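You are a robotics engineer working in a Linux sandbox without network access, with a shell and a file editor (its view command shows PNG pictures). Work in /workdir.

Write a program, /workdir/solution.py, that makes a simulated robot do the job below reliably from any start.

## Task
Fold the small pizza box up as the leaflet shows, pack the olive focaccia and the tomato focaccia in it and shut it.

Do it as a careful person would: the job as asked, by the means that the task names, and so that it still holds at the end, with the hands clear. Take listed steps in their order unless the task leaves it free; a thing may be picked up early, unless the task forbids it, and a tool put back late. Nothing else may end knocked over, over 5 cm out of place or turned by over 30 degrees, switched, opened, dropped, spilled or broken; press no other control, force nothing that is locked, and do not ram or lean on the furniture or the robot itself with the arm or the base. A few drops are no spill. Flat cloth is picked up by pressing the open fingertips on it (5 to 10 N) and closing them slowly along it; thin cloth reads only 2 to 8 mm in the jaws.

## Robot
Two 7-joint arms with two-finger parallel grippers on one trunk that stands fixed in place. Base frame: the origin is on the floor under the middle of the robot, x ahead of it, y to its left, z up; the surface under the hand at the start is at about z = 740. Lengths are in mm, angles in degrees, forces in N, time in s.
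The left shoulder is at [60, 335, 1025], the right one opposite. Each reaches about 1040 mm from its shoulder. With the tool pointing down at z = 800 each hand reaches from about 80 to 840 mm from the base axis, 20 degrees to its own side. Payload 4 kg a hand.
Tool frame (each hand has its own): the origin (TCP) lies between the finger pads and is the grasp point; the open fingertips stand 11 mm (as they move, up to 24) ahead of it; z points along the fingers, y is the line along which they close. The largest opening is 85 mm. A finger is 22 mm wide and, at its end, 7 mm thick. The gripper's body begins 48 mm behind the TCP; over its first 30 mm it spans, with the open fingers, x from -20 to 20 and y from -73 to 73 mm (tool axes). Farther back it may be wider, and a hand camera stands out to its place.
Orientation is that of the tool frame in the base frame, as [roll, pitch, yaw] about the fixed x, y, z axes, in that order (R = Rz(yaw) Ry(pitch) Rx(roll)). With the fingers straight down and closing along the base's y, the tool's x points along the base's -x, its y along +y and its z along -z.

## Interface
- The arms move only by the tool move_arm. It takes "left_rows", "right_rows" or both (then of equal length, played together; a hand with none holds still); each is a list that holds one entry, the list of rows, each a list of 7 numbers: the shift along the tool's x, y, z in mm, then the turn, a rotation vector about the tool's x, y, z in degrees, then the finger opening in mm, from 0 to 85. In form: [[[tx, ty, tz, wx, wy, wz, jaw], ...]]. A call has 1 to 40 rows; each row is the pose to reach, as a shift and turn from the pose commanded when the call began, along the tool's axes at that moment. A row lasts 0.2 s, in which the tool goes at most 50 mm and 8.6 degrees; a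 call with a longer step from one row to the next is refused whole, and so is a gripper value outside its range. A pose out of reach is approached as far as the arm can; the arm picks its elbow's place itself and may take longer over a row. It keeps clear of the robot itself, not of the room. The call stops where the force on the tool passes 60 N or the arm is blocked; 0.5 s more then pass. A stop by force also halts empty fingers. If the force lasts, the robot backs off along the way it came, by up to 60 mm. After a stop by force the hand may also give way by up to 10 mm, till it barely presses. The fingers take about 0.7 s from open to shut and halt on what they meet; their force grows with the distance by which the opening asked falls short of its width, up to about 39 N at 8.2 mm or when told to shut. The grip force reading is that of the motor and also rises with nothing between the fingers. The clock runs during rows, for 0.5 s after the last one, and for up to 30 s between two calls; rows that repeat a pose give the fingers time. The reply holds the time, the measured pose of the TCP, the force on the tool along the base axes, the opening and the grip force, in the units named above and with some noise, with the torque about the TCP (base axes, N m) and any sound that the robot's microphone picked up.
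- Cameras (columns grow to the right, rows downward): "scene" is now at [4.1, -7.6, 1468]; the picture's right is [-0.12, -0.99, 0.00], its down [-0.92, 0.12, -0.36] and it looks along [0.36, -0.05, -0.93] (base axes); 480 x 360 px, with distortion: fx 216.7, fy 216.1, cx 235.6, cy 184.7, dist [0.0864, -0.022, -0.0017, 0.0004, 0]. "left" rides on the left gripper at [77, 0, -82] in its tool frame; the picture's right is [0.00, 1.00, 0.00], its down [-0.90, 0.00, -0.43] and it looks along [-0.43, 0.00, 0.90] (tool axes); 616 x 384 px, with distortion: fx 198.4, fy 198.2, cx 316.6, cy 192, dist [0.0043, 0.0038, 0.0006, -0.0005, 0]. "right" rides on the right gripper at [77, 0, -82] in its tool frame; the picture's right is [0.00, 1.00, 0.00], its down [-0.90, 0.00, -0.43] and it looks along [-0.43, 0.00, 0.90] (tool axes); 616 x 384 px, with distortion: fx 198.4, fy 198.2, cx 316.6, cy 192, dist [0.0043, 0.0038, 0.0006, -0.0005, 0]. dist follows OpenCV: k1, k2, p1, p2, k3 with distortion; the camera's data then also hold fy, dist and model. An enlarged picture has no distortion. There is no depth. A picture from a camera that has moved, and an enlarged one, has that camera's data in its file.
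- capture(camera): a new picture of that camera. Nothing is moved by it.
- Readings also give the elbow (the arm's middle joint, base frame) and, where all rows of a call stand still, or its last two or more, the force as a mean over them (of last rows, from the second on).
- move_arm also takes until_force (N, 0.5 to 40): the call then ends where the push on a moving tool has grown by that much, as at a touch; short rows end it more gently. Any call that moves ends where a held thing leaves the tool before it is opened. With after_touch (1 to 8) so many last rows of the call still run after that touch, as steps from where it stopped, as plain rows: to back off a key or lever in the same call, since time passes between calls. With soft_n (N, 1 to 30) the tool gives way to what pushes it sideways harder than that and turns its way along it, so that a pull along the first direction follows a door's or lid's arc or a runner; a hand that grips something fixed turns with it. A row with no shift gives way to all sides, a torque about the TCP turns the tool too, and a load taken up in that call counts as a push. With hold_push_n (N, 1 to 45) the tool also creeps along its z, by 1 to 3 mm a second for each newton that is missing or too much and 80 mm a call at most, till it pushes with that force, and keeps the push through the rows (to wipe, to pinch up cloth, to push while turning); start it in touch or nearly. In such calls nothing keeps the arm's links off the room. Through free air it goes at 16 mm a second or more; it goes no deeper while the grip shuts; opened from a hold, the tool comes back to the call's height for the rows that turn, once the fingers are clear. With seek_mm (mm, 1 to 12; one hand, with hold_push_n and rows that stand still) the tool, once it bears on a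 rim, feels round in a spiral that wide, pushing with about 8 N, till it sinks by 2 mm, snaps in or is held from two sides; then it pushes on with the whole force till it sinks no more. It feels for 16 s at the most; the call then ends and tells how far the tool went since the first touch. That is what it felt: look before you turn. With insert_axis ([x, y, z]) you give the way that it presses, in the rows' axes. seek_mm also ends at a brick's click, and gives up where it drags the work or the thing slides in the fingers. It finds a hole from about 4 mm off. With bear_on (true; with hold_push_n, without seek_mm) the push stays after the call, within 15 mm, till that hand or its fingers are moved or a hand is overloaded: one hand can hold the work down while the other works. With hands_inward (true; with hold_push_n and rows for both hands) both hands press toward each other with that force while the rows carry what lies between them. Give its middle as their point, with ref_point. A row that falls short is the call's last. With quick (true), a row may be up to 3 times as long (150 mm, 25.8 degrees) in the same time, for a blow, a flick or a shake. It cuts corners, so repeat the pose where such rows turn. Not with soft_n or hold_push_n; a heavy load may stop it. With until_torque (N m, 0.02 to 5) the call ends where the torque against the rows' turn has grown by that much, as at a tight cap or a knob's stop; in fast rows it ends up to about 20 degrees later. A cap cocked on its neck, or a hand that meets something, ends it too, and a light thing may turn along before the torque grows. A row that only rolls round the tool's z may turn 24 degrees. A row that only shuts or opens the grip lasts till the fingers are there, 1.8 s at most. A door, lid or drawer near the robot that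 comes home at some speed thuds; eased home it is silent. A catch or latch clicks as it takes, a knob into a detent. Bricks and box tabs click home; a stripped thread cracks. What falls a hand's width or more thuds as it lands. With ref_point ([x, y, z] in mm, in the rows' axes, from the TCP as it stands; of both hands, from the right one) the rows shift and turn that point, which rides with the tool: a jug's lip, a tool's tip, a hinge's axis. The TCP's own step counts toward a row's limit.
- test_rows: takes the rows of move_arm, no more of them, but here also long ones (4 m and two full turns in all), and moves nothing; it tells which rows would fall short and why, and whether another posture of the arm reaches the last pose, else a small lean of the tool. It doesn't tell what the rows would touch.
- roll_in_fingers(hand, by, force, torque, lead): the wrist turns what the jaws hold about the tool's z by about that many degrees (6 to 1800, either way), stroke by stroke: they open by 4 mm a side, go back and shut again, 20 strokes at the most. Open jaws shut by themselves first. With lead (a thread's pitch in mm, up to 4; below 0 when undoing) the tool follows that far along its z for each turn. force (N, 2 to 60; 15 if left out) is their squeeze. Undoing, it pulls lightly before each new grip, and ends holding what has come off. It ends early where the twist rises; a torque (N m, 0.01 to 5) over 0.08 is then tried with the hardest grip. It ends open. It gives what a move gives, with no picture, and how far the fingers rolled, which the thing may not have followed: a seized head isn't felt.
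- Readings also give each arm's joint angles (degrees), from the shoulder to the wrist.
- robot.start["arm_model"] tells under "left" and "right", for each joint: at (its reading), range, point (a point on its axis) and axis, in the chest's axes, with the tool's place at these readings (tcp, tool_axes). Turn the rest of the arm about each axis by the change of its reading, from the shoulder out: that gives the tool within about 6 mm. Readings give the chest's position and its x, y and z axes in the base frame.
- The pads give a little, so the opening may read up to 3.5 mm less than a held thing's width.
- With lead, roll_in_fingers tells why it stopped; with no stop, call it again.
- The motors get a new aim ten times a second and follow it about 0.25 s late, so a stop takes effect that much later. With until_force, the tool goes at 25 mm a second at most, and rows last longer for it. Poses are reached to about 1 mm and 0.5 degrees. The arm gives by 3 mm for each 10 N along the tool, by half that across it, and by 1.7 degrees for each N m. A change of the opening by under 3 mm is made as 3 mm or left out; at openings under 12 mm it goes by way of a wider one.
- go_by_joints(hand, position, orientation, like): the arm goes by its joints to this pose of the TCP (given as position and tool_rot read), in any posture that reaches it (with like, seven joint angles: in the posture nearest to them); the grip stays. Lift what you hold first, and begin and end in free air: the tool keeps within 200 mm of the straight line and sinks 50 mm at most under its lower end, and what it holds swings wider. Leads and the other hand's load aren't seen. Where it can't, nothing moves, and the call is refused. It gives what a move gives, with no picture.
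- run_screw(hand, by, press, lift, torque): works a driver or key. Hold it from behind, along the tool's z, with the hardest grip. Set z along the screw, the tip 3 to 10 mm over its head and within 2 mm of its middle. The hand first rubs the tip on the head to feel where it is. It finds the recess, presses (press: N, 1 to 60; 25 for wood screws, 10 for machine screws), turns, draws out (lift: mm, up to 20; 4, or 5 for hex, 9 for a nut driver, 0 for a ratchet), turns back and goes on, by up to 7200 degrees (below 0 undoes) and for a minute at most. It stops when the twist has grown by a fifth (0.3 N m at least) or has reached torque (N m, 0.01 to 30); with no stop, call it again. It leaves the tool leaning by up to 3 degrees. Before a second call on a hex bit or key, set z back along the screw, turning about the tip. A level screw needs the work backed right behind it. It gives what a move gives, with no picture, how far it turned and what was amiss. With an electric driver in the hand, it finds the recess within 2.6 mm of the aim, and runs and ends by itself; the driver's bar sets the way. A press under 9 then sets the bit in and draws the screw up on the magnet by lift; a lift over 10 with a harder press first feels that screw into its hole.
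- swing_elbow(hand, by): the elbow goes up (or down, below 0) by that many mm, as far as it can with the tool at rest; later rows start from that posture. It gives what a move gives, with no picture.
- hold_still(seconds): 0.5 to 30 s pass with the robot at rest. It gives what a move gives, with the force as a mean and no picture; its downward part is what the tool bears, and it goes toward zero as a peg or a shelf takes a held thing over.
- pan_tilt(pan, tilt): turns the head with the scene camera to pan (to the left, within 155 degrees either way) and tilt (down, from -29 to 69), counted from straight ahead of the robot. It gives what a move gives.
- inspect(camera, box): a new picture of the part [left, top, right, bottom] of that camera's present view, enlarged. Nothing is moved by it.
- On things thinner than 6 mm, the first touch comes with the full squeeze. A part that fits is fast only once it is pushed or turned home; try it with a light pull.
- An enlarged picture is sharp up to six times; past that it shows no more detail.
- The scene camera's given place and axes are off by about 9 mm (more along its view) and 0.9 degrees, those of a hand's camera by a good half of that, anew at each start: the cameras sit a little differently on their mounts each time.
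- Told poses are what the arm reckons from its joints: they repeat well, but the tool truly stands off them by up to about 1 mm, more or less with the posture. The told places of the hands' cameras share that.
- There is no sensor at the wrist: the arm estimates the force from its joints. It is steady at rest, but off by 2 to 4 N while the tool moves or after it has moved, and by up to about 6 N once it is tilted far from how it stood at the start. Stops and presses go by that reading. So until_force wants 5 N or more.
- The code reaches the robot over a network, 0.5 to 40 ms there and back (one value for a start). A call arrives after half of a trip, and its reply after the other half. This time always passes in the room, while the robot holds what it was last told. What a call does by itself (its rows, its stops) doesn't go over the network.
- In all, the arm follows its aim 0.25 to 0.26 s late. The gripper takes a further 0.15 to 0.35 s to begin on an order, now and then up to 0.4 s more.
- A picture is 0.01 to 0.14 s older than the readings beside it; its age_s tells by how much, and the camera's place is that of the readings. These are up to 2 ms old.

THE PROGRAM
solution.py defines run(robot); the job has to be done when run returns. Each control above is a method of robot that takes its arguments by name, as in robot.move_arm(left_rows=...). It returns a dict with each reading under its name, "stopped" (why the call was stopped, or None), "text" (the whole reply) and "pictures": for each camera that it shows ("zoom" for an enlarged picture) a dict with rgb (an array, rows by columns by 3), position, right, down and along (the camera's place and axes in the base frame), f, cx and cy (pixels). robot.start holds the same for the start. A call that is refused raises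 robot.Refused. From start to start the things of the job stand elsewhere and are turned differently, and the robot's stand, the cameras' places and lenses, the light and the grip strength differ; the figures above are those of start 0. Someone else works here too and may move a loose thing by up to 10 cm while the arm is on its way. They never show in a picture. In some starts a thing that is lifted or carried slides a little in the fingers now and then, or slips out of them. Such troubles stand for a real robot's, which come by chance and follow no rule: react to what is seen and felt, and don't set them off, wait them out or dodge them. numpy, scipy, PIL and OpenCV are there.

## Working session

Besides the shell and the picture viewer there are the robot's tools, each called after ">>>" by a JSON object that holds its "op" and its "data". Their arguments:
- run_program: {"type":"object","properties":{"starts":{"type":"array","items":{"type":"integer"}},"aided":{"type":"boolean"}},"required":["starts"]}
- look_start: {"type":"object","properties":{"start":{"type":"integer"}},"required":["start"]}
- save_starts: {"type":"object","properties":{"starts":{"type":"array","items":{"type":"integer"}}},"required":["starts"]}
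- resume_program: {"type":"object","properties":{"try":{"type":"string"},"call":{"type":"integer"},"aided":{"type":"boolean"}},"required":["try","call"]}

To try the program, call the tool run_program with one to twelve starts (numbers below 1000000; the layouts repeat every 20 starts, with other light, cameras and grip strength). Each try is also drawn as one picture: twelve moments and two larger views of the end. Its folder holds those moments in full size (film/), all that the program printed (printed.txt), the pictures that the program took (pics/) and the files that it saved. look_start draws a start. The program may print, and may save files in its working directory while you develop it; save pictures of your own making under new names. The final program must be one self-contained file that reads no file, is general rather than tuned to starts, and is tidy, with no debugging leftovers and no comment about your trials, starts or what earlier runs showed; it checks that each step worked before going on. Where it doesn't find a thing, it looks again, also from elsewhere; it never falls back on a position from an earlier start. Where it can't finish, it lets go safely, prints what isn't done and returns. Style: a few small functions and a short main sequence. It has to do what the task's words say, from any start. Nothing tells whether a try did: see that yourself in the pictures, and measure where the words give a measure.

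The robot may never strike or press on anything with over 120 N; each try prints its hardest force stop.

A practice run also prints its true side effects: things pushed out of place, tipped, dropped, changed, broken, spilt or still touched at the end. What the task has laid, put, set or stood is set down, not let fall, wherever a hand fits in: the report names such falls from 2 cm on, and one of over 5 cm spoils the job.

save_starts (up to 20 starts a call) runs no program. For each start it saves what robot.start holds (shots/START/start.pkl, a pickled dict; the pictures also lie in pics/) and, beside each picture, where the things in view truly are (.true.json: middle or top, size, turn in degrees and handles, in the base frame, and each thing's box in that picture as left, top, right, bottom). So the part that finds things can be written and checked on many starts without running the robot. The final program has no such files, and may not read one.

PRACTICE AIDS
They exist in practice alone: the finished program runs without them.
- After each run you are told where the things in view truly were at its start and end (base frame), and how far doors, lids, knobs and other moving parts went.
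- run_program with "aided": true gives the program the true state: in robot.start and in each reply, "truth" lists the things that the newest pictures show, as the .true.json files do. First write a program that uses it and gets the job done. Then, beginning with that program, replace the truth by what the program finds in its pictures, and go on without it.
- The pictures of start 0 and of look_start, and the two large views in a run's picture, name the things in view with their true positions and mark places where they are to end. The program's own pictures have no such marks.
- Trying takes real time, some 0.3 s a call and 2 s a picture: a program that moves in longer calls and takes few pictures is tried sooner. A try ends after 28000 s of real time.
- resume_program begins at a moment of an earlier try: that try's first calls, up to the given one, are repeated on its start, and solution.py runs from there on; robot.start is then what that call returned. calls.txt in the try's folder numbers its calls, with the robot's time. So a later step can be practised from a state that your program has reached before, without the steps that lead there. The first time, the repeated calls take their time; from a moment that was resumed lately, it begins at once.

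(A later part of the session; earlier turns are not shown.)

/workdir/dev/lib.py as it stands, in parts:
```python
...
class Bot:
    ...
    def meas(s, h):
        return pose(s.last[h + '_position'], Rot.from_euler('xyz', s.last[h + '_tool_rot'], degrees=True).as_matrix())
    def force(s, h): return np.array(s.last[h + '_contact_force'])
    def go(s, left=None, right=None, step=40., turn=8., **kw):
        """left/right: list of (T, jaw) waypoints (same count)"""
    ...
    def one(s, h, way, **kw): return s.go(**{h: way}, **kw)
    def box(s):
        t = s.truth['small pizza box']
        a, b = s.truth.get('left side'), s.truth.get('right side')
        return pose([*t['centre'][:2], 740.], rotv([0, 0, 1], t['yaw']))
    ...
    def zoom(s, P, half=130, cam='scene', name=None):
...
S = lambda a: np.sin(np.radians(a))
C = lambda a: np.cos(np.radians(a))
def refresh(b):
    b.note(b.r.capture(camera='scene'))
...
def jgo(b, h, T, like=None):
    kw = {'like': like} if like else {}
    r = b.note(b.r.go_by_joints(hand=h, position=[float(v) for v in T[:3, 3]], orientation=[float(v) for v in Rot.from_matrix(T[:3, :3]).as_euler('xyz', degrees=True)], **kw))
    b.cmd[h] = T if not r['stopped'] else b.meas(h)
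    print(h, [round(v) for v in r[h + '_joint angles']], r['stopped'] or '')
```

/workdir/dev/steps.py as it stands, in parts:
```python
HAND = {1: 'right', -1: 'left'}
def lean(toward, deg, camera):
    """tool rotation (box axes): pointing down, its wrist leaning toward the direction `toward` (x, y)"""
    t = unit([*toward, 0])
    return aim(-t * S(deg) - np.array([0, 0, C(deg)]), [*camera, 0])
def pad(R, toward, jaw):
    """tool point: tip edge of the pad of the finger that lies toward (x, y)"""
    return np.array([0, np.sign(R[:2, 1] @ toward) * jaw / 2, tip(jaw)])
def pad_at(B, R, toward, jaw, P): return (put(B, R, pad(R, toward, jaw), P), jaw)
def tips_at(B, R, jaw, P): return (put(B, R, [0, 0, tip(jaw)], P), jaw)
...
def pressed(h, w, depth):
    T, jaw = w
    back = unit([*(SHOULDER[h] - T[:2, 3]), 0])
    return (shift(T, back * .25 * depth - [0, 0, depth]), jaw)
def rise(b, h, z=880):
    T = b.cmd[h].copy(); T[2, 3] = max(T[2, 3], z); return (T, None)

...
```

View /tmp/m.png

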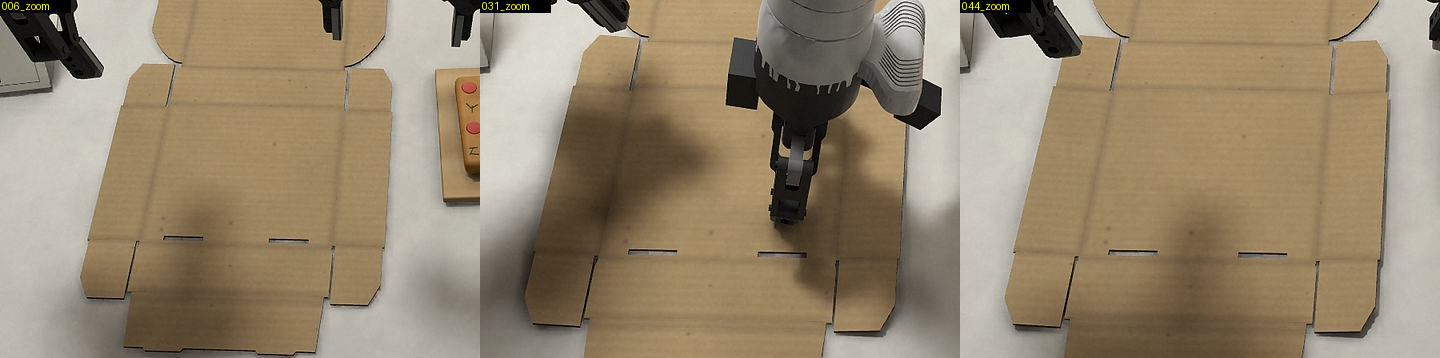

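```bash
cd /workdir && ls -la . dev runs | head -80
```

```text
.:
total 48
drwxr-xr-x  8 agent agent 4096 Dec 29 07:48 .
drwxr-xr-x 22 root  root  4096 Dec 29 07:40 ..
drwxr-xr-x  2 agent agent 4096 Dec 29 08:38 __pycache__
drwxr-xr-x  2 agent agent 4096 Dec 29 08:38 dev
drwxr-xr-x  2 agent agent 4096 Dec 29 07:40 pics
drwxr-xr-x 16 agent agent 4096 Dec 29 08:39 runs
drwxr-xr-x 22 agent agent 4096 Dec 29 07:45 shots
-rw-r--r--  1 agent agent 9416 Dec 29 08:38 solution.py
drwxr-xr-x  3 agent agent 4096 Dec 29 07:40 start0

dev:
total 68
drwxr-xr-x 2 agent agent 4096 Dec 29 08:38 .
drwxr-xr-x 8 agent agent 4096 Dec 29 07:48 ..
-rw-r--r-- 1 agent agent 1520 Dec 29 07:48 e1.py
-rw-r--r-- 1 agent agent  310 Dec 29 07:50 e2.py
-rw-r--r-- 1 agent agent 1459 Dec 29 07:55 e3.py
-rw-r--r-- 1 agent agent 1727 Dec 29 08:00 e4.py
-rw-r--r-- 1 agent agent 1531 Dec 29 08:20 e5.py
-rw-r--r-- 1 agent agent 1037 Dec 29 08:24 e6.py
-rw-r--r-- 1 agent agent 1863 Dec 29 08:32 e7.py
-rw-r--r-- 1 agent agent 6095 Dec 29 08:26 lib.py
-rw-r--r-- 1 agent agent  904 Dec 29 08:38 m1.py
-rwxr-xr-x 1 agent agent   94 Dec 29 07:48 mk.sh
-rw-r--r-- 1 agent agent 1096 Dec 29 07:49 mont.py
-rwxr-xr-x 1 agent agent   87 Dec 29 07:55 p.sh
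-rw-r--r-- 1 agent agent 2417 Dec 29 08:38 steps.py
-rw-r--r-- 1 agent agent  916 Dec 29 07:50 vis.py

runs:
total 64
drwxr-xr-x 16 agent agent 4096 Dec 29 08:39 .
drwxr-xr-x  8 agent agent 4096 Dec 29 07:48 ..
drwxr-xr-x  4 agent agent 4096 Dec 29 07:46 002_start15
drwxr-xr-x  4 agent agent 4096 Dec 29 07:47 003_start15
drwxr-xr-x  4 agent agent 4096 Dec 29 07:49 004_start8
drwxr-xr-x  4 agent agent 4096 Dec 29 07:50 005_start4
drwxr-xr-x  4 agent agent 4096 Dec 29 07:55 006_start8
drwxr-xr-x  4 agent agent 4096 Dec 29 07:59 007_start8
drwxr-xr-x  4 agent agent 4096 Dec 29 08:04 008_start8
drwxr-xr-x  4 agent agent 4096 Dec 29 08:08 009_start8
drwxr-xr-x  4 agent agent 4096 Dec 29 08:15 010_start8
drwxr-xr-x  4 agent agent 4096 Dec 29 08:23 011_start8
drwxr-xr-x  4 agent agent 4096 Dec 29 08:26 012_start8
drwxr-xr-x  4 agent agent 4096 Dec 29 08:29 013_start8
drwxr-xr-x  4 agent agent 4096 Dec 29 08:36 014_start8
drwxr-xr-x  4 agent agent 4096 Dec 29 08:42 015_start8
```

```bash
cd /workdir && cat dev/lib.py dev/steps.py dev/m1.py dev/mk.sh dev/p.sh dev/mont.py dev/vis.py
```

```text
import json
import numpy as np
import cv2
from PIL import Image
from scipy.spatial.transform import Rotation as Rot, Slerp

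def pose(p, R):
    T = np.eye(4); T[:3, :3] = R; T[:3, 3] = p
    return T
def unit(v):
    v = np.asarray(v, float); return v / np.linalg.norm(v)
def aim(z, x):
    """tool rotation with fingers along z and camera side toward x"""
    z = unit(z); x = np.asarray(x, float); x = unit(x - z * (x @ z))
    return np.column_stack([x, np.cross(z, x), z])
def rotv(axis, deg):
    return Rot.from_rotvec(unit(axis) * np.radians(deg)).as_matrix()

class Bot:
    def __init__(s, robot):
        s.r = robot; s.last = robot.start; s.truth = {}
        s.cmd = {h: s.meas(h) for h in ('left', 'right')}
        s.jaw = {h: min(85., s.last[h + '_opening']) for h in ('left', 'right')}
        s.note(robot.start); s.n = 0
    def note(s, r):
        s.last = {**s.last, **r}
        for t in r.get('truth') or []:
            s.truth[t['name'].replace('small pizza box ', '')] = t
        return r
    def meas(s, h):
        return pose(s.last[h + '_position'], Rot.from_euler('xyz', s.last[h + '_tool_rot'], degrees=True).as_matrix())
    def force(s, h): return np.array(s.last[h + '_contact_force'])
    def go(s, left=None, right=None, step=40., turn=8., **kw):
        """left/right: list of (T, jaw) waypoints (same count)"""
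        ways = {h: w for h, w in (('left', left), ('right', right)) if w is not None}
        n = max(len(w) for w in ways.values())
        path = {h: [] for h in ways}; cur = {h: (s.cmd[h], s.jaw[h]) for h in ways}
        for i in range(n):
            nxt = {h: w[min(i, len(w) - 1)] for h, w in ways.items()}
            nxt = {h: (cur[h][0] if T is None else T, cur[h][1] if j is None else j) for h, (T, j) in nxt.items()}
            k = 1
            for h in ways:
                A, B = cur[h][0], nxt[h][0]
                k = max(k, np.ceil(np.linalg.norm(B[:3, 3] - A[:3, 3]) / step - 1e-6), np.ceil(np.degrees(Rot.from_matrix(A[:3, :3].T @ B[:3, :3]).magnitude()) / turn - 1e-6))
            for h in ways:
                (A, ja), (B, jb) = cur[h], nxt[h]
                w = Rot.from_matrix(A[:3, :3].T @ B[:3, :3]).as_rotvec()
                for t in np.arange(1, k + 1) / k:
                    path[h].append((pose(A[:3, 3] + t * (B[:3, 3] - A[:3, 3]), A[:3, :3] @ Rot.from_rotvec(w * t).as_matrix()), jb))
            cur = nxt
        m = len(next(iter(path.values())))
        i = 0
        while i < m:
            j = min(m, i + 40)
            for h in ways:
                for q in range(i, j):
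                    if Rot.from_matrix(s.cmd[h][:3, :3].T @ path[h][q][0][:3, :3]).magnitude() > 2.9:
                        j = min(j, q); break
            args = {h + '_rows': [[s.row(h, T, jw) for T, jw in path[h][i:j]]] for h in ways}
            r = s.note(s.r.move_arm(**args, **kw))
            for h in ways: s.cmd[h], s.jaw[h] = path[h][j - 1]
            if r['stopped'] or 'hold_push_n' in kw or 'soft_n' in kw:
                for h in ways: s.cmd[h] = s.meas(h)
            if r['stopped']:
                if 'changed by as much' not in r['stopped']: print('   stopped:', r['stopped'])
                break
            i = j
        return s.last
    def row(s, h, T, jaw):
        D = np.linalg.inv(s.cmd[h]) @ T
        return [float(x) for x in (*D[:3, 3], *np.degrees(Rot.from_matrix(D[:3, :3]).as_rotvec()), jaw)]
    def one(s, h, way, **kw): return s.go(**{h: way}, **kw)
    def box(s):
        t = s.truth['small pizza box']
        a, b = s.truth.get('left side'), s.truth.get('right side')
        return pose([*t['centre'][:2], 740.], rotv([0, 0, 1], t['yaw']))
    def angles(s):
        return ' '.join(f"{''.join(w[0] for w in n.split()).upper()}={t['now']:.0f}" for n, t in s.truth.items() if abs(t.get('now', 0)) > 1)
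    def say(s, tag, hands='lr'):
        b = s.truth.get('small pizza box', {})
        out = f"[{tag}] {[int(v) for v in b.get('centre')]},{b.get('yaw'):.0f},{b.get('tilt')} {s.angles()}"
        for h in ('left', 'right'):
            if h[0] in hands:
                e = s.meas(h)[:3, 3] - s.cmd[h][:3, 3]
                out += f" |{h[0]} F={s.force(h).round().astype(int).tolist()}" + (f" e={e.round().astype(int).tolist()}" if np.abs(e).max() > 1.5 else '')
        print(out.replace(', ', ','))
        extra = [l for l in s.last['text'].split('\n') if not l.startswith(('time_s', 'left_', 'right_', 'chest', 'head pan', 'left joints allow', 'right joints allow', 'stopped in'))]
        if extra: print('     TEXT', extra)
    def zoom(s, P, half=130, cam='scene', name=None):
        if not hasattr(s, 'scene'): s.scene = s.note(s.r.capture(camera='scene'))['pictures']['scene']
        p = s.scene if cam == 'scene' else s.note(s.r.capture(camera=cam))['pictures'][cam]
        d = np.array(P, float) - p['position']; z = d @ p['along']
        u, v = p['cx'] + p['f'] * (d @ p['right']) / z, p['cy'] + p['f'] * (d @ p['down']) / z
        w = p['f'] * half / z
        H, W = p['rgb'].shape[:2]
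        r = s.note(s.r.inspect(camera=cam, box=[int(max(0, u - w * 1.33)), int(max(0, v - w)), int(min(W, u + w * 1.33)), int(min(H, v + w))]))
        return r['pictures']['zoom']

def tip(o): return 24 - (56.7 - np.sqrt(57 ** 2 - (o / 2 - 5.5) ** 2))
def put(B, R, local, P):
    """pose with tool rotation R (box axes) such that the tool point `local` is at box point P"""
    return B @ pose(np.asarray(P, float) - R @ np.asarray(local, float), R)
def shift(T, d):
    T = T.copy(); T[:3, 3] += d; return T
S = lambda a: np.sin(np.radians(a))
C = lambda a: np.cos(np.radians(a))
def refresh(b):
    b.note(b.r.capture(camera='scene'))
def away(b):
    b.r.pan_tilt(pan=-150, tilt=-20)
def jgo(b, h, T, like=None):
    kw = {'like': like} if like else {}
    r = b.note(b.r.go_by_joints(hand=h, position=[float(v) for v in T[:3, 3]], orientation=[float(v) for v in Rot.from_matrix(T[:3, :3]).as_euler('xyz', degrees=True)], **kw))
    b.cmd[h] = T if not r['stopped'] else b.meas(h)
    print(h, [round(v) for v in r[h + '_joint angles']], r['stopped'] or '')

HAND = {1: 'right', -1: 'left'}
def lean(toward, deg, camera):
    """tool rotation (box axes): pointing down, its wrist leaning toward the direction `toward` (x, y)"""
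    t = unit([*toward, 0])
    return aim(-t * S(deg) - np.array([0, 0, C(deg)]), [*camera, 0])
def pad(R, toward, jaw):
    """tool point: tip edge of the pad of the finger that lies toward (x, y)"""
    return np.array([0, np.sign(R[:2, 1] @ toward) * jaw / 2, tip(jaw)])
def pad_at(B, R, toward, jaw, P): return (put(B, R, pad(R, toward, jaw), P), jaw)
def tips_at(B, R, jaw, P): return (put(B, R, [0, 0, tip(jaw)], P), jaw)
SHOULDER = {'left': np.array([60, 335.]), 'right': np.array([60, -335.])}
def pressed(h, w, depth):
    T, jaw = w
    back = unit([*(SHOULDER[h] - T[:2, 3]), 0])
    return (shift(T, back * .25 * depth - [0, 0, depth]), jaw)
def rise(b, h, z=880):
    T = b.cmd[h].copy(); T[2, 3] = max(T[2, 3], z); return (T, None)

def side_hold(B, s, z):
    return tips_at(B, lean([-s, 0], 12, [-s, 0]), 85, [-s * 50, 0, z])
def hold(b, h, at, depth=10):
    b.one(h, [at(20)]); b.one(h, [at(6), pressed(h, at(5), depth)], step=7)

def fold_side(b, B, s):
    h, o = HAND[s], HAND[-s]
    def W(x, z, t=3, jaw=85): return pad_at(B, lean([s, 0], t, [0, 1]), [s, 0], jaw, [s * x, 0, z])
    b.go(**{h: [rise(b, h), W(147, 120), W(147, 25)], o: [rise(b, o), side_hold(B, -(-s), 120), side_hold(B, s, 25)]})
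    b.go(**{h: [W(147, 6), W(147, -2.5)], o: [side_hold(B, s, 6), pressed(o, side_hold(B, s, 5), 10)]}, step=7)
    b.say('down')
    b.one(h, [W(128.5, -2.5)], step=5)
    b.one(h, [W(89 + 49.5 * C(a) - 10, -2.5 + 49.5 * S(a)) for a in range(6, 61, 6)])
    b.say('lifted')
    b.one(h, [W(97, 38), W(88, 34, 6), W(76, 30, 14), W(63, 27, 22)], step=5)
    b.say('over')
    b.one(h, [W(80, 34, 22), W(112, 40, 22), W(125, 75, 22)], step=12)
    b.say('side')

def fold_ears(b, B, s, phi=68):
    h = HAND[s]
    u, n = np.array([s * C(phi), 0, S(phi)]), np.array([-s * S(phi), 0, C(phi)])
    R = lean([s, 0], 90 - phi, [0, 1])
    for e in (-1, 1):
        def W(out, inw, up): return tips_at(B, R, 0, np.array([s * 89, e * (78 + out), 1.5]) + n * inw + u * up)
        b.one(h, [W(40, -26, 75), W(40, -26, 24)], step=25)
        b.one(h, [W(38, 10, 24), W(20, 34, 24), W(-5, 38, 24), W(-27, 28, 24)], step=10)
        b.say('ear over', '')
        b.one(h, [W(-10, 38, 30), W(0, 40, 75)], step=15)
        b.say('ear', '')

def run(robot):
    b = Bot(robot)
    B = b.box(); c = B[:3, 3]
    jgo(b, 'left', tips_at(B, lean([-1, 0], 12, [-1, 0]), 85, [-80, 0, 200])[0], [0, 30, 0, 90, 0, 60, -110])
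    jgo(b, 'right', tips_at(B, lean([1, 0], 3, [0, 1]), 85, [150, 0, 200])[0], [0, 30, 0, 90, 0, 60, -30])
    b.zoom(c + [0, 0, 20], 170)
    fold_side(b, B, 1)
    fold_side(b, b.box(), -1)
    fold_ears(b, b.box(), -1)
    b.zoom(c + [0, 0, 20], 140)
    B = b.box()
    b.go(left=[rise(b, 'left'), side_hold(B, 1, 120), side_hold(B, 1, 25)], right=[rise(b, 'right'), tips_at(B, lean([1, 0], 22, [0, 1]), 0, [140, -118, 120])])
    b.one('left', [side_hold(B, 1, 6), pressed('left', side_hold(B, 1, 5), 6)], step=7)
    fold_ears(b, B, 1)
    b.go(left=[rise(b, 'left'), side_hold(B, 1, 200)], right=[rise(b, 'right'), tips_at(B, lean([1, 0], 22, [0, 1]), 0, [180, 0, 160])])
    b.zoom(c + [0, 0, 20], 140)
    b.say('end')
#!/bin/bash
cd /workdir; cat dev/lib.py "$@" > solution.py; python3 -m py_compile solution.py
#!/bin/bash
cd /workdir; cat $(ls -d runs/* | tail -1)/printed.txt | cut -c1-${1:-230}
import sys,glob
from PIL import Image, ImageDraw
# usage: mont.py run pattern cols [scale] [first] [last]
run=sorted(glob.glob(f'/workdir/runs/{int(sys.argv[1]):03d}_*'))[0] if sys.argv[1].isdigit() else sorted(glob.glob('/workdir/runs/*'))[int(sys.argv[1][1:] or 1)*-1]
fs=sorted(glob.glob(f'{run}/pics/*{sys.argv[2]}*.png')) if sys.argv[2]!='film' else sorted(glob.glob(f'{run}/film/*.png'))
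cols=int(sys.argv[3]); sc=float(sys.argv[4]) if len(sys.argv)>4 else 1
a=int(sys.argv[5]) if len(sys.argv)>5 else 0; e=int(sys.argv[6]) if len(sys.argv)>6 else None
fs=fs[a:e]
ims=[Image.open(f) for f in fs]
ims=[i.resize((int(i.width*sc),int(i.height*sc)),Image.LANCZOS) for i in ims]
w=max(i.width for i in ims); h=max(i.height for i in ims)
W=Image.new('RGB',(w*cols,h*((len(ims)+cols-1)//cols)))
for k,(i,f) in enumerate(zip(ims,fs)):
    W.paste(i,((k%cols)*w,(k//cols)*h)); d=ImageDraw.Draw(W); d.rectangle([(k%cols)*w,(k//cols)*h,(k%cols)*w+70,(k//cols)*h+12],fill='black'); d.text(((k%cols)*w+2,(k//cols)*h),f.split('/')[-1][:-4],fill='yellow')
W.save('/tmp/m.png'); print(run,len(ims),W.size)
import json, numpy as np, cv2
from PIL import Image
def load(f):
    p=json.load(open(f[:-4]+'.json')); p={k:(np.array(v) if isinstance(v,list) else v) for k,v in p.items()}
    p['rgb']=np.array(Image.open(f).convert('RGB')); return p
def project(p,P):
    d=np.asarray(P,float)-p['position']; z=d@p['along']; x=d@p['right']/z; y=d@p['down']/z
    if p.get('dist') is not None:
        k1,k2,p1,p2,k3=p['dist']; r=x*x+y*y; g=1+k1*r+k2*r*r+k3*r**3
        x,y=x*g+2*p1*x*y+p2*(r+2*x*x), y*g+p1*(r+2*y*y)+2*p2*x*y
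    return np.stack([p['cx']+p['f']*x,p['cy']+p.get('fy',p['f'])*y],-1)
def rect(p,c,yaw,xr,yr,s,z=743):
    X,Y=np.meshgrid(np.arange(xr[0],xr[1],1/s),np.arange(yr[1],yr[0],-1/s)); a=np.radians(yaw)
    P=np.stack([c[0]+X*np.cos(a)-Y*np.sin(a),c[1]+X*np.sin(a)+Y*np.cos(a),np.full_like(X,z)],-1)
    uv=project(p,P).astype(np.float32)
    return cv2.remap(p['rgb'],uv[...,0],uv[...,1],cv2.INTER_CUBIC)
```

```bash
cd /workdir && cat dev/e5.py dev/e7.py && cat runs/014_start8/printed.txt | cut -c1-200 && cat runs/015_start8/printed.txt | cut -c1-200; cat runs/010_start8/printed.txt | cut -c1-200; ls runs/015_start8 runs/015_start8/film
```

```text
def run(robot):
    b = Bot(robot)
    B = b.box(); c = B[:3, 3]; Bi = np.linalg.inv(B)
    RL = aim([S(30), 0, -C(30)], [-1, 0, 0])
    RR = aim([0, 0, -1], [0, -1, 0]); pad = [0, -7 * np.sign(RR[0, 1]), 24]
    jgo(b, 'left', put(B, RL, [0, 0, 24], [-20, 0, 200]), [0, 30, 0, 90, 0, 60, -90])
    b.go(right=[(put(B, RR, pad, [146, 0, 100]), 0)])
    b.go(left=[(put(B, RL, [11, 0, 24], [-20, 0, 15]), 0)], right=[(put(B, RR, pad, [146, 0, 10]), 0)])
    b.go(left=[(put(B, RL, [11, 0, 24], [-20, 0, -10]), 0)], right=[(put(B, RR, pad, [146, 0, -2]), 0)], step=6)
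    b.go(right=[(put(B, RR, pad, [126, 0, -2]), 0)], step=6)
    def at(a, r=49.5, pre=12.5): return (put(B, RR, pad, [89 + r * C(a) - pre, 0, -2 + r * S(a)]), 0)
    b.go(right=[at(a) for a in (4, 8, 12, 17, 23, 30, 37, 44)])
    b.say('44')
    def poke(x, z=32, wait=0):
        b.go(right=[(put(B, RR, pad, [x, 0, z]), 0)], step=7)
        if wait: b.note(robot.hold_still(seconds=wait))
        a = b.angles(); f = b.force('right').round().tolist(); t = b.truth['small pizza box']['tilt']
        b.go(right=[(put(B, RR, pad, [x + 36, 0, z]), 0)], step=12)
        print(f'poke {x} {z} wait {wait}: {a} F={f} tilt {t} -> {b.angles()} F={b.force("right").round().tolist()}')
    b.go(right=[(put(B, RR, pad, [100, 0, 31]), 0)], step=5); b.say('100')
    poke(90, 28); poke(90, 28, 8); poke(90, 28); poke(78, 28); poke(68, 26); poke(68, 26); poke(58, 24)
    b.zoom(c + [0, -60, 20], 110)
    poke(54, 18)
    b.note(robot.hold_still(seconds=10)); b.say('end')

def run(robot):
    b = Bot(robot)
    B = b.box(); c = B[:3, 3]; Bi = np.linalg.inv(B)
    RL = aim([S(30), 0, -C(30)], [0, -1, 0])
    b.go(left=[(pose([430, 120, 960], aim([0, -1, -.6], [0, -.6, 1])), 30)])
    b.zoom([430, 130, 970], 60)
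    b.go(left=[(None, 0)] * 4)
    b.zoom([430, 150, 980], 90)
    b.go(left=[(put(B, RL, [0, 0, 24], [-35, 0, 100]), 0), (put(B, RL, [0, 0, 24], [-35, 0, 15]), 0)])
    b.go(left=[(put(B, RL, [0, 0, 24], [-35, 0, -9]), 0)], step=6)
    b.say('hold')
    def trial(tilt, pre, zp, vin, arcs):
        B = b.box(); Bi = np.linalg.inv(B)
        RR = aim([-S(tilt), 0, -C(tilt)], [0, -1, 0]); pad = [0, np.sign(RR[0, 1]) * 42.5, 11]
        b.go(right=[(put(B, RR, pad, [146, 0, 30]), 85), (put(B, RR, pad, [146, 0, 6]), 85)], step=20)
        b.go(right=[(put(B, RR, pad, [146, 0, zp]), 85)], step=4)
        def st():
            p = Bi @ b.meas('right') @ [*pad, 1]; t = b.truth['right side']; f = b.force('right')
            return f"{p[0]:.1f}/{p[2]:.1f} RS={t['now']:.1f} gap={p[2] - 49.5 * S(t['now']):.1f} F={-f[1]:.0f},{f[2]:.0f};"
        log = [st()]
        b.go(right=[(put(B, RR, pad, [138.5 - pre, 0, zp]), 85)], step=vin); log.append(st())
        def at(a, r=49.5): return (put(B, RR, pad, [89 + r * C(a) - pre, 0, zp + r * S(a)]), 85)
        for aa in arcs:
            b.go(right=[at(a) for a in aa]); log.append(st())
        b.go(right=[(shift(b.cmd['right'], [0, -25, 0]), 85)], step=10)
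        print(tilt, pre, zp, vin, len(arcs[0]), ' '.join(log), b.angles(), b.truth['small pizza box']['centre'])
    trial(3, 12, -2, 6, [(4, 8, 12, 17)])
    trial(3, 12, -2, 3, [(2, 4, 6, 8, 10, 12, 14, 17)])
    trial(3, 7, -2, 3, [(4, 8, 12, 17)])
    trial(3, 16, -2, 3, [(4, 8, 12, 17)])
    trial(7, 12, -2, 3, [(4, 8, 12, 17)])
    trial(3, 12, -4, 3, [(4, 8, 12, 19)])
    trial(3, 12, -2, 3, [(17,)])
[hold] [515,166,741],-92,0  |l F=[-7,3,26] e=[0,1,12] |r F=[0,0,0]
3 12 -2 6 4 146.4/-0.5 RS=0.0 gap=-0.5 F=1,1; 135.5/-0.6 RS=-0.0 gap=-0.6 F=14,5; 134.2/9.0 RS=11.6 gap=-1.0 F=12,-2;  [516.0, 168.0, 741.0]
3 12 -2 3 8 145.9/-0.6 RS=0.1 gap=-0.7 F=-0,3; 137.4/-0.8 RS=-0.0 gap=-0.8 F=18,9; 135.6/9.0 RS=11.5 gap=-0.9 F=15,-0;  [517.0, 168.0, 741.0]
3 7 -2 3 4 146.4/-0.5 RS=0.1 gap=-0.6 F=-0,4; 137.1/-0.5 RS=0.0 gap=-0.5 F=7,5; 136.0/9.0 RS=11.4 gap=-0.8 F=9,-1;  [517.0, 168.0, 741.0]
3 16 -2 3 4 146.3/-0.6 RS=0.1 gap=-0.6 F=0,4; 134.9/-0.8 RS=-0.0 gap=-0.8 F=18,6; 133.6/8.5 RS=11.1 gap=-1.0 F=17,-2;  [518.0, 171.0, 741.0]
7 12 -2 3 4 146.3/-0.3 RS=0.1 gap=-0.4 F=0,5; 137.6/-0.6 RS=-0.0 gap=-0.6 F=16,8; 136.5/7.9 RS=9.7 gap=-0.5 F=16,0;  [518.0, 171.0, 741.0]
3 12 -4 3 4 146.4/-0.7 RS=0.0 gap=-0.7 F=0,7; 137.9/-0.9 RS=-0.0 gap=-0.9 F=17,10; 136.7/8.4 RS=10.8 gap=-0.9 F=16,-1;  [519.0, 171.0, 741.0]
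3 12 -2 3 1 146.2/-0.6 RS=0.1 gap=-0.7 F=1,4; 137.9/-0.8 RS=-0.0 gap=-0.8 F=18,7; 136.5/8.7 RS=11.1 gap=-0.9 F=16,0;  [519.0, 171.0, 741.0]
left [-10, 28, -19, 92, -4, 61, -92] 
right [25, 40, -21, 70, 12, 71, -47] 
[down] [515,166,741],-92,0  |l F=[-4,0,21] e=[2,-1,10] |r F=[-2,0,2] e=[0,-1,2]
[lifted] [516,169,741],-92,0 RS=5 |l F=[-2,4,20] e=[2,1,10] |r F=[-1,-1,0]
[over] [516,169,741],-92,0 RS=5 |l F=[-3,6,20] e=[3,2,10] |r F=[0,-6,-2] e=[2,-3,-1]
[side] [516,169,741],-92,0 RS=5 |l F=[-3,4,20] e=[2,1,10] |r F=[-1,0,-1]
[down] [516,168,741],-92,0 RS=5 |l F=[-2,1,7] e=[0,1,3] |r F=[-2,-1,13] e=[2,2,9]
[lifted] [516,165,741],-92,0 LS=6 RS=5 |l F=[0,1,-1] |r F=[-3,-5,14] e=[2,-1,9]
[over] [516,165,741],-92,0 LS=6 RS=5 |l F=[0,7,-3] e=[1,2,0] |r F=[-4,-7,15] e=[3,-1,9]
[side] [516,165,741],-92,0 LS=6 RS=5 |l F=[0,0,0] |r F=[-4,-4,15] e=[2,-1,9]
[ear over] [516,165,741],-92,0 LS=6 RS=5
[ear] [516,165,741],-92,0 LS=6 RS=5
[ear over] [516,166,741],-91,0 LS=6 RS=5
[ear] [516,166,741],-91,0 LS=6 RS=5
[ear over] [515,166,741],-92,0 LS=6 RS=5
[ear] [515,166,741],-92,0 LS=6 RS=5
[ear over] [515,165,741],-92,0 LS=6 RS=5
[ear] [515,165,741],-92,0 LS=6 RS=5
[end] [515,165,742],-92,0 LS=6 RS=5 |l F=[0,0,-2] |r F=[-2,0,1]
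     TEXT ['5.20 times; it has an f, cx and cy of its own']
left [-19, 30, -24, 94, -21, 60, -79] 
[down] [515,166,741],-92,0  |l F=[-5,4,26] e=[0,0,12] |r F=[-1,0,2]
[edge] [515,166,741],-92,0  |l F=[-4,4,26] e=[0,0,12] |r F=[-6,-14,9] e=[0,-9,1]
[arc 4 tip 135.4/-0.9 pivz 741.0] [516,166,741],-92,0  |r F=[-4,-12,2] e=[0,-9,-2]
[arc 8 tip 135.2/0.9 pivz 741.0] [516,167,741],-92,0 RS=2 |r F=[-3,-12,0] e=[0,-9,-4]
[arc 12 tip 134.7/4.6 pivz 741.0] [516,167,741],-92,0 RS=6 |r F=[-2,-11,0] e=[1,-9,-4]
[arc 16 tip 134.3/8.0 pivz 741.0] [516,167,741],-92,0 RS=10 |r F=[-2,-12,-1] e=[1,-10,-4]
[arc 20 tip 133.6/10.7 pivz 741.0] [516,167,741],-92,0 RS=14 |r F=[-3,-12,-1] e=[1,-10,-4]
[arc 25 tip 131.8/15.7 pivz 741.0] [516,167,741],-92,0 RS=20 |r F=[-3,-12,0] e=[1,-10,-3]
[arc 30 tip 129.8/20.2 pivz 741.0] [516,167,741],-92,0 RS=26 |r F=[-3,-12,2] e=[1,-10,-2]
[arc 36 tip 126.2/25.9 pivz 741.0] [516,167,741],-92,0 RS=34 |r F=[-3,-13,4] e=[1,-9,-1]
[arc 42 tip 122.2/30.9 pivz 741.0] [516,167,741],-92,0 RS=41 |r F=[-4,-13,6] e=[1,-8,0]
[arc 50 tip 115.4/37.7 pivz 741.0] [516,167,741],-92,0 RS=53 |r F=[-3,-10,7] e=[1,-7,2]
[push 112] [517,172,741],-92,0 RS=23 |r F=[-1,0,0]
[   back] [517,172,741],-92,0 RS=23
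[push 102] [517,172,741],-92,0 RS=23 |r F=[-1,-1,-2]
[   back] [517,172,741],-92,0 RS=23
[push 91] [517,172,741],-92,0 RS=23 |r F=[-2,0,0]
[   back] [517,172,741],-92,0 RS=23
[push 80] [517,172,741],-92,0 RS=23 |r F=[-1,0,0]
[   back] [517,172,741],-92,0 RS=23
[push 70] [517,172,741],-92,0 RS=23 |r F=[-2,0,1]
[   back] [517,172,741],-92,0 RS=23
[push 60] [517,172,741],-92,0 RS=23 |r F=[-1,0,0]
[   back] [517,172,741],-92,0 RS=23
RS=23
RS=23
runs/015_start8:
calls.txt
film
film.png
pics
printed.txt
solution.py

runs/015_start8/film:
00_0s.png
01_13s.png
02_23s.png
03_29s.png
04_34s.png
05_41s.png
06_46s.png
07_53s.png
08_61s.png
09_77s.png
10_85s.png
11_89s.png
```

View /workdir/start0/pics/000_scene.png

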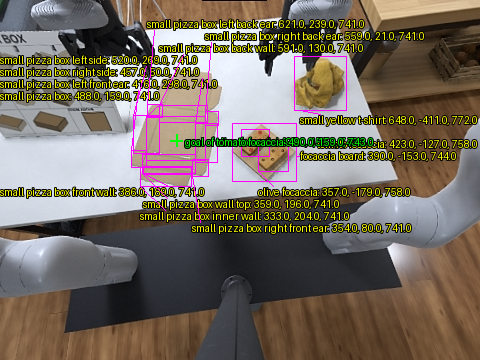

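```bash
cd /workdir && cat > dev/e8.py <<'EOF'

def run(robot):
    b = Bot(robot)
    B = b.box(); c = B[:3, 3]
    jgo(b, 'left', tips_at(B, lean([-1, 0], 25, [-1, 0]), 85, [-80, 0, 200])[0], [0, 30, 0, 90, 0, 60, -110])
    jgo(b, 'right', tips_at(B, lean([1, 0], 3, [0, 1]), 85, [150, 0, 200])[0], [0, 30, 0, 90, 0, 60, -30])
    refresh(b)
    for s, jaw, t, groups in ((1, 50, 6, [(6, 12), (18,), (24,), (30,), (36,), (42,), (48,), (54,)]), (-1, 50, 6, [(6, 12, 18, 24, 30, 36), (42, 48, 54)])):
        B = b.box(); Bi = np.linalg.inv(B)
        h, o = HAND[s], HAND[-s]
        def W(x, z, t=t): return pad_at(B, lean([s, 0], t, [0, 1]), [s, 0], jaw, [s * x, 0, z])
        def H(z): return tips_at(B, lean([-s, 0], 25, [-s, 0]), 85, [s * 5, 0, z])
        def st():
            p = Bi @ b.meas(h) @ [*pad(lean([s, 0], t, [0, 1]), [s, 0], jaw), 1]; a = b.truth[h + ' side']['now']; f = B[:3, :3].T @ b.force(h); bx = b.truth['small pizza box']
            q = Bi @ [*bx['centre'], 1]
            return f"{s * p[0]:.1f}/{p[2]:.1f} a={a:.1f} gap={p[2] - 49.5 * S(a):.1f} F={s * f[0]:.0f},{f[2]:.0f} H={b.force(o)[2]:.0f} bx={s * q[0]:.0f},{q[2]:.0f},{bx['tilt']}"
        b.go(**{h: [rise(b, h), W(147, 120), W(147, 25)], o: [rise(b, o), H(120), H(25)]})
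        b.go(**{h: [W(147, 6), W(147, -2.5)], o: [H(8), pressed(o, H(5), 14 if s > 0 else 18)]}, step=7)
        print(st())
        b.one(h, [W(126.5, -2.5)], step=5); print(st())
        for g in groups:
            b.one(h, [W(89 + 49.5 * C(a) - 12, -2.5 + 49.5 * S(a)) for a in g]); print(g, st())
        for x, z, tt in ((97, 36, 6), (88, 32, 8), (78, 28, 14), (66, 26, 22)):
            b.one(h, [W(x, z, tt)], step=5); print(x, z, st())
        b.zoom(c + [0, 0, 40], 140)
        b.one(h, [W(80, 34, 22), W(112, 40, 22), W(125, 75, 22)], step=12); print(st())
EOF
dev/mk.sh dev/steps.py dev/e8.py
```

```text
(no output)
```

>>> {"op": "run_program", "data": {"starts": [8], "aided": true}}

```text
start 8: the program ran to its end; ended at 58 s after 32 calls; force stops 0; side effects: pizza is still touched; picture: runs/016_start8/film.png
truly, at the start (base frame, mm): small pizza box middle [515.0, 166.0, 741.0], turned -92.0 degrees; olive focaccia middle [566.0, -148.0, 758.0], turned 90.0 degrees; small pizza box inside top [517.0, 166.0, 743.0], turned -92.0 degrees; tomato focaccia middle [562.0, -64.0, 758.0], turned 94.0 degrees; focaccia board middle [564.0, -106.0, 744.0], turned 92.0 degrees; small pizza box left side middle [519.0, 280.0, 741.0], turned to 0.0 degrees (shut 90.0, open 0.0); small pizza box left front ear middle [412.0, 283.0, 741.0], turned to -0.0 degrees (shut 90.0, open 0.0); small pizza box front wall middle [409.0, 170.0, 741.0], turned to -0.0 degrees (shut 90.0, open 0.0); small pizza box wall top middle [381.0, 171.0, 741.0], turned to -0.0 degrees (shut 90.0, open 0.0); small pizza box left back ear middle [625.0, 276.0, 741.0], turned to 0.0 degrees (shut 90.0, open 0.0); small pizza box back wall middle [622.0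, 162.0, 741.0], turned to -0.0 degrees (shut 90.0, open 0.0); small pizza box inner wall middle [354.0, 172.0, 741.0], turned to 0.0 degrees (shut 90.0, open 0.0); small pizza box right side middle [511.0, 52.0, 741.0], turned to 0.0 degrees (shut 90.0, open 0.0); small pizza box right front ear middle [404.0, 56.0, 741.0], turned to -0.0 degrees (shut 90.0, open 0.0); small pizza box right back ear middle [617.0, 49.0, 741.0], turned to 0.0 degrees (shut 90.0, open 0.0); small yellow t-shirt middle [698.0, -411.0, 772.0], its own corners (two of the hem, then the upper outer ends) [[619.0, -415.0, 741.0], [691.0, -407.0, 741.0], [747.0, -509.0, 741.0], [643.0, -334.0, 741.0]], the middle of its top edge [782.0, -434.0, 745.0], 21% lying open
truly, at the end (base frame, mm): small pizza box middle [515.0, 166.0, 741.0], turned -92.0 degrees; olive focaccia middle [566.0, -148.0, 758.0], turned 90.0 degrees; small pizza box inside top [516.0, 166.0, 743.0], turned -92.0 degrees; tomato focaccia middle [562.0, -64.0, 758.0], turned 94.0 degrees; small pizza box left side middle [518.0, 266.0, 763.0], turned to 63.0 degrees (shut 90.0, open 0.0); small pizza box right side middle [511.0, 66.0, 764.0], turned to 63.2 degrees (shut 90.0, open 0.0); small pizza box back wall middle [621.0, 163.0, 741.0], turned to 0.0 degrees (shut 90.0, open 0.0); small pizza box front wall middle [408.0, 169.0, 742.0], turned to 0.0 degrees (shut 90.0, open 0.0); small pizza box left back ear middle [624.0, 263.0, 763.0], turned to 0.0 degrees (shut 90.0, open 0.0); small pizza box left front ear middle [410.0, 270.0, 763.0], turned to 0.0 degrees (shut 90.0, open 0.0); small pizza box wall top middle [381.0, 170.0, 742.0], turned to -0.0 degrees (shut 90.0, open 0.0); small pizza box right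 back ear middle [617.0, 63.0, 763.0], turned to 0.0 degrees (shut 90.0, open 0.0); small pizza box right front ear middle [404.0, 70.0, 763.0], turned to 0.0 degrees (shut 90.0, open 0.0); small pizza box inner wall middle [353.0, 171.0, 742.0], turned to -0.0 degrees (shut 90.0, open 0.0); small pizza box lid middle [722.0, 159.0, 741.0], turned to -0.0 degrees (shut 90.0, open 0.0); small pizza box left lid wing middle [728.0, 263.0, 742.0], turned to 0.0 degrees (shut 90.0, open 0.0)
truly, parts that move: small pizza box left side turns from 90 (shut) to 0 (open) degrees: 0 at the start, 0 to 127.3 on the way, 63 at the end; small pizza box left front ear turns from 90 (shut) to 0 (open) degrees: -0 at the start, -0 to -0 on the way, 0 at the end; small pizza box front wall turns from 90 (shut) to 0 (open) degrees: -0 at the start, -0 to -0 on the way, 0 at the end; small pizza box wall top turns from 90 (shut) to 0 (open) degrees: -0 at the start, -0 to -0 on the way, -0 at the end; small pizza box left back ear turns from 90 (shut) to 0 (open) degrees: 0 at the start, 0 to 0 on the way, 0 at the end; small pizza box back wall turns from 90 (shut) to 0 (open) degrees: -0 at the start, -0 to -0 on the way, 0 at the end; small pizza box inner wall turns from 90 (shut) to 0 (open) degrees: 0 at the start, 0 to 0 on the way, -0 at the end; small pizza box right side turns from 90 (shut) to 0 (open) degrees: 0 at the start, 0 to 127.8 on the way, 63.2 at the end
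left [-24, 31, -26, 93, -14, 60, -80] 
right [26, 40, -20, 70, 11, 71, -47] 
147.0/-0.1 a=0.0 gap=-0.1 F=1,3 H=34 bx=-0,1,0
135.7/-0.6 a=-0.0 gap=-0.6 F=13,7 H=33 bx=-0,1,0
(6, 12) 135.8/5.0 a=6.4 gap=-0.5 F=11,-1 H=33 bx=-0,1,0
(18,) 134.4/9.6 a=11.9 gap=-0.6 F=11,-1 H=33 bx=-0,1,0
(24,) 133.5/14.2 a=17.5 gap=-0.7 F=12,-2 H=33 bx=-0,1,0
(30,) 130.6/19.6 a=24.7 gap=-1.1 F=13,1 H=33 bx=-0,1,0
(36,) 127.4/26.0 a=32.9 gap=-0.9 F=13,2 H=34 bx=-0,1,0
(42,) 123.1/31.4 a=41.1 gap=-1.2 F=13,5 H=33 bx=-1,1,0
(48,) 118.0/36.7 a=49.8 gap=-1.1 F=12,6 H=34 bx=-1,1,0
(54,) 112.8/40.8 a=57.8 gap=-1.1 F=11,8 H=34 bx=-1,1,0
97 36 102.6/45.6 a=70.7 gap=-1.1 F=10,16 H=33 bx=-1,1,0
88 32 90.6/31.9 a=87.8 gap=-17.5 F=3,0 H=34 bx=-1,1,0
78 28 81.3/29.1 a=104.2 gap=-18.9 F=5,2 H=34 bx=-1,1,0
66 26 69.4/25.5 a=127.7 gap=-13.6 F=6,1 H=33 bx=-1,1,0
124.7/75.5 a=63.3 gap=31.3 F=0,0 H=34 bx=-1,1,0
146.5/0.7 a=0.0 gap=0.7 F=1,7 H=26 bx=-0,1,0
136.1/0.2 a=-0.0 gap=0.2 F=13,2 H=26 bx=-0,1,0
(6, 12, 18, 24, 30, 36) 126.4/27.7 a=34.3 gap=-0.2 F=12,2 H=26 bx=-1,1,0
(42, 48, 54) 113.1/41.0 a=56.4 gap=-0.2 F=12,7 H=26 bx=-1,1,0
97 36 106.3/44.2 a=65.0 gap=-0.7 F=12,16 H=26 bx=-1,1,0
88 32 96.7/47.7 a=76.5 gap=-0.5 F=14,29 H=26 bx=-1,1,0
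78 28 79.5/30.0 a=106.7 gap=-17.4 F=5,3 H=27 bx=-1,1,0
66 26 69.0/26.4 a=127.3 gap=-13.0 F=7,-0 H=26 bx=-1,1,0
125.4/74.5 a=63.0 gap=30.4 F=0,-0 H=26 bx=-1,1,0
```

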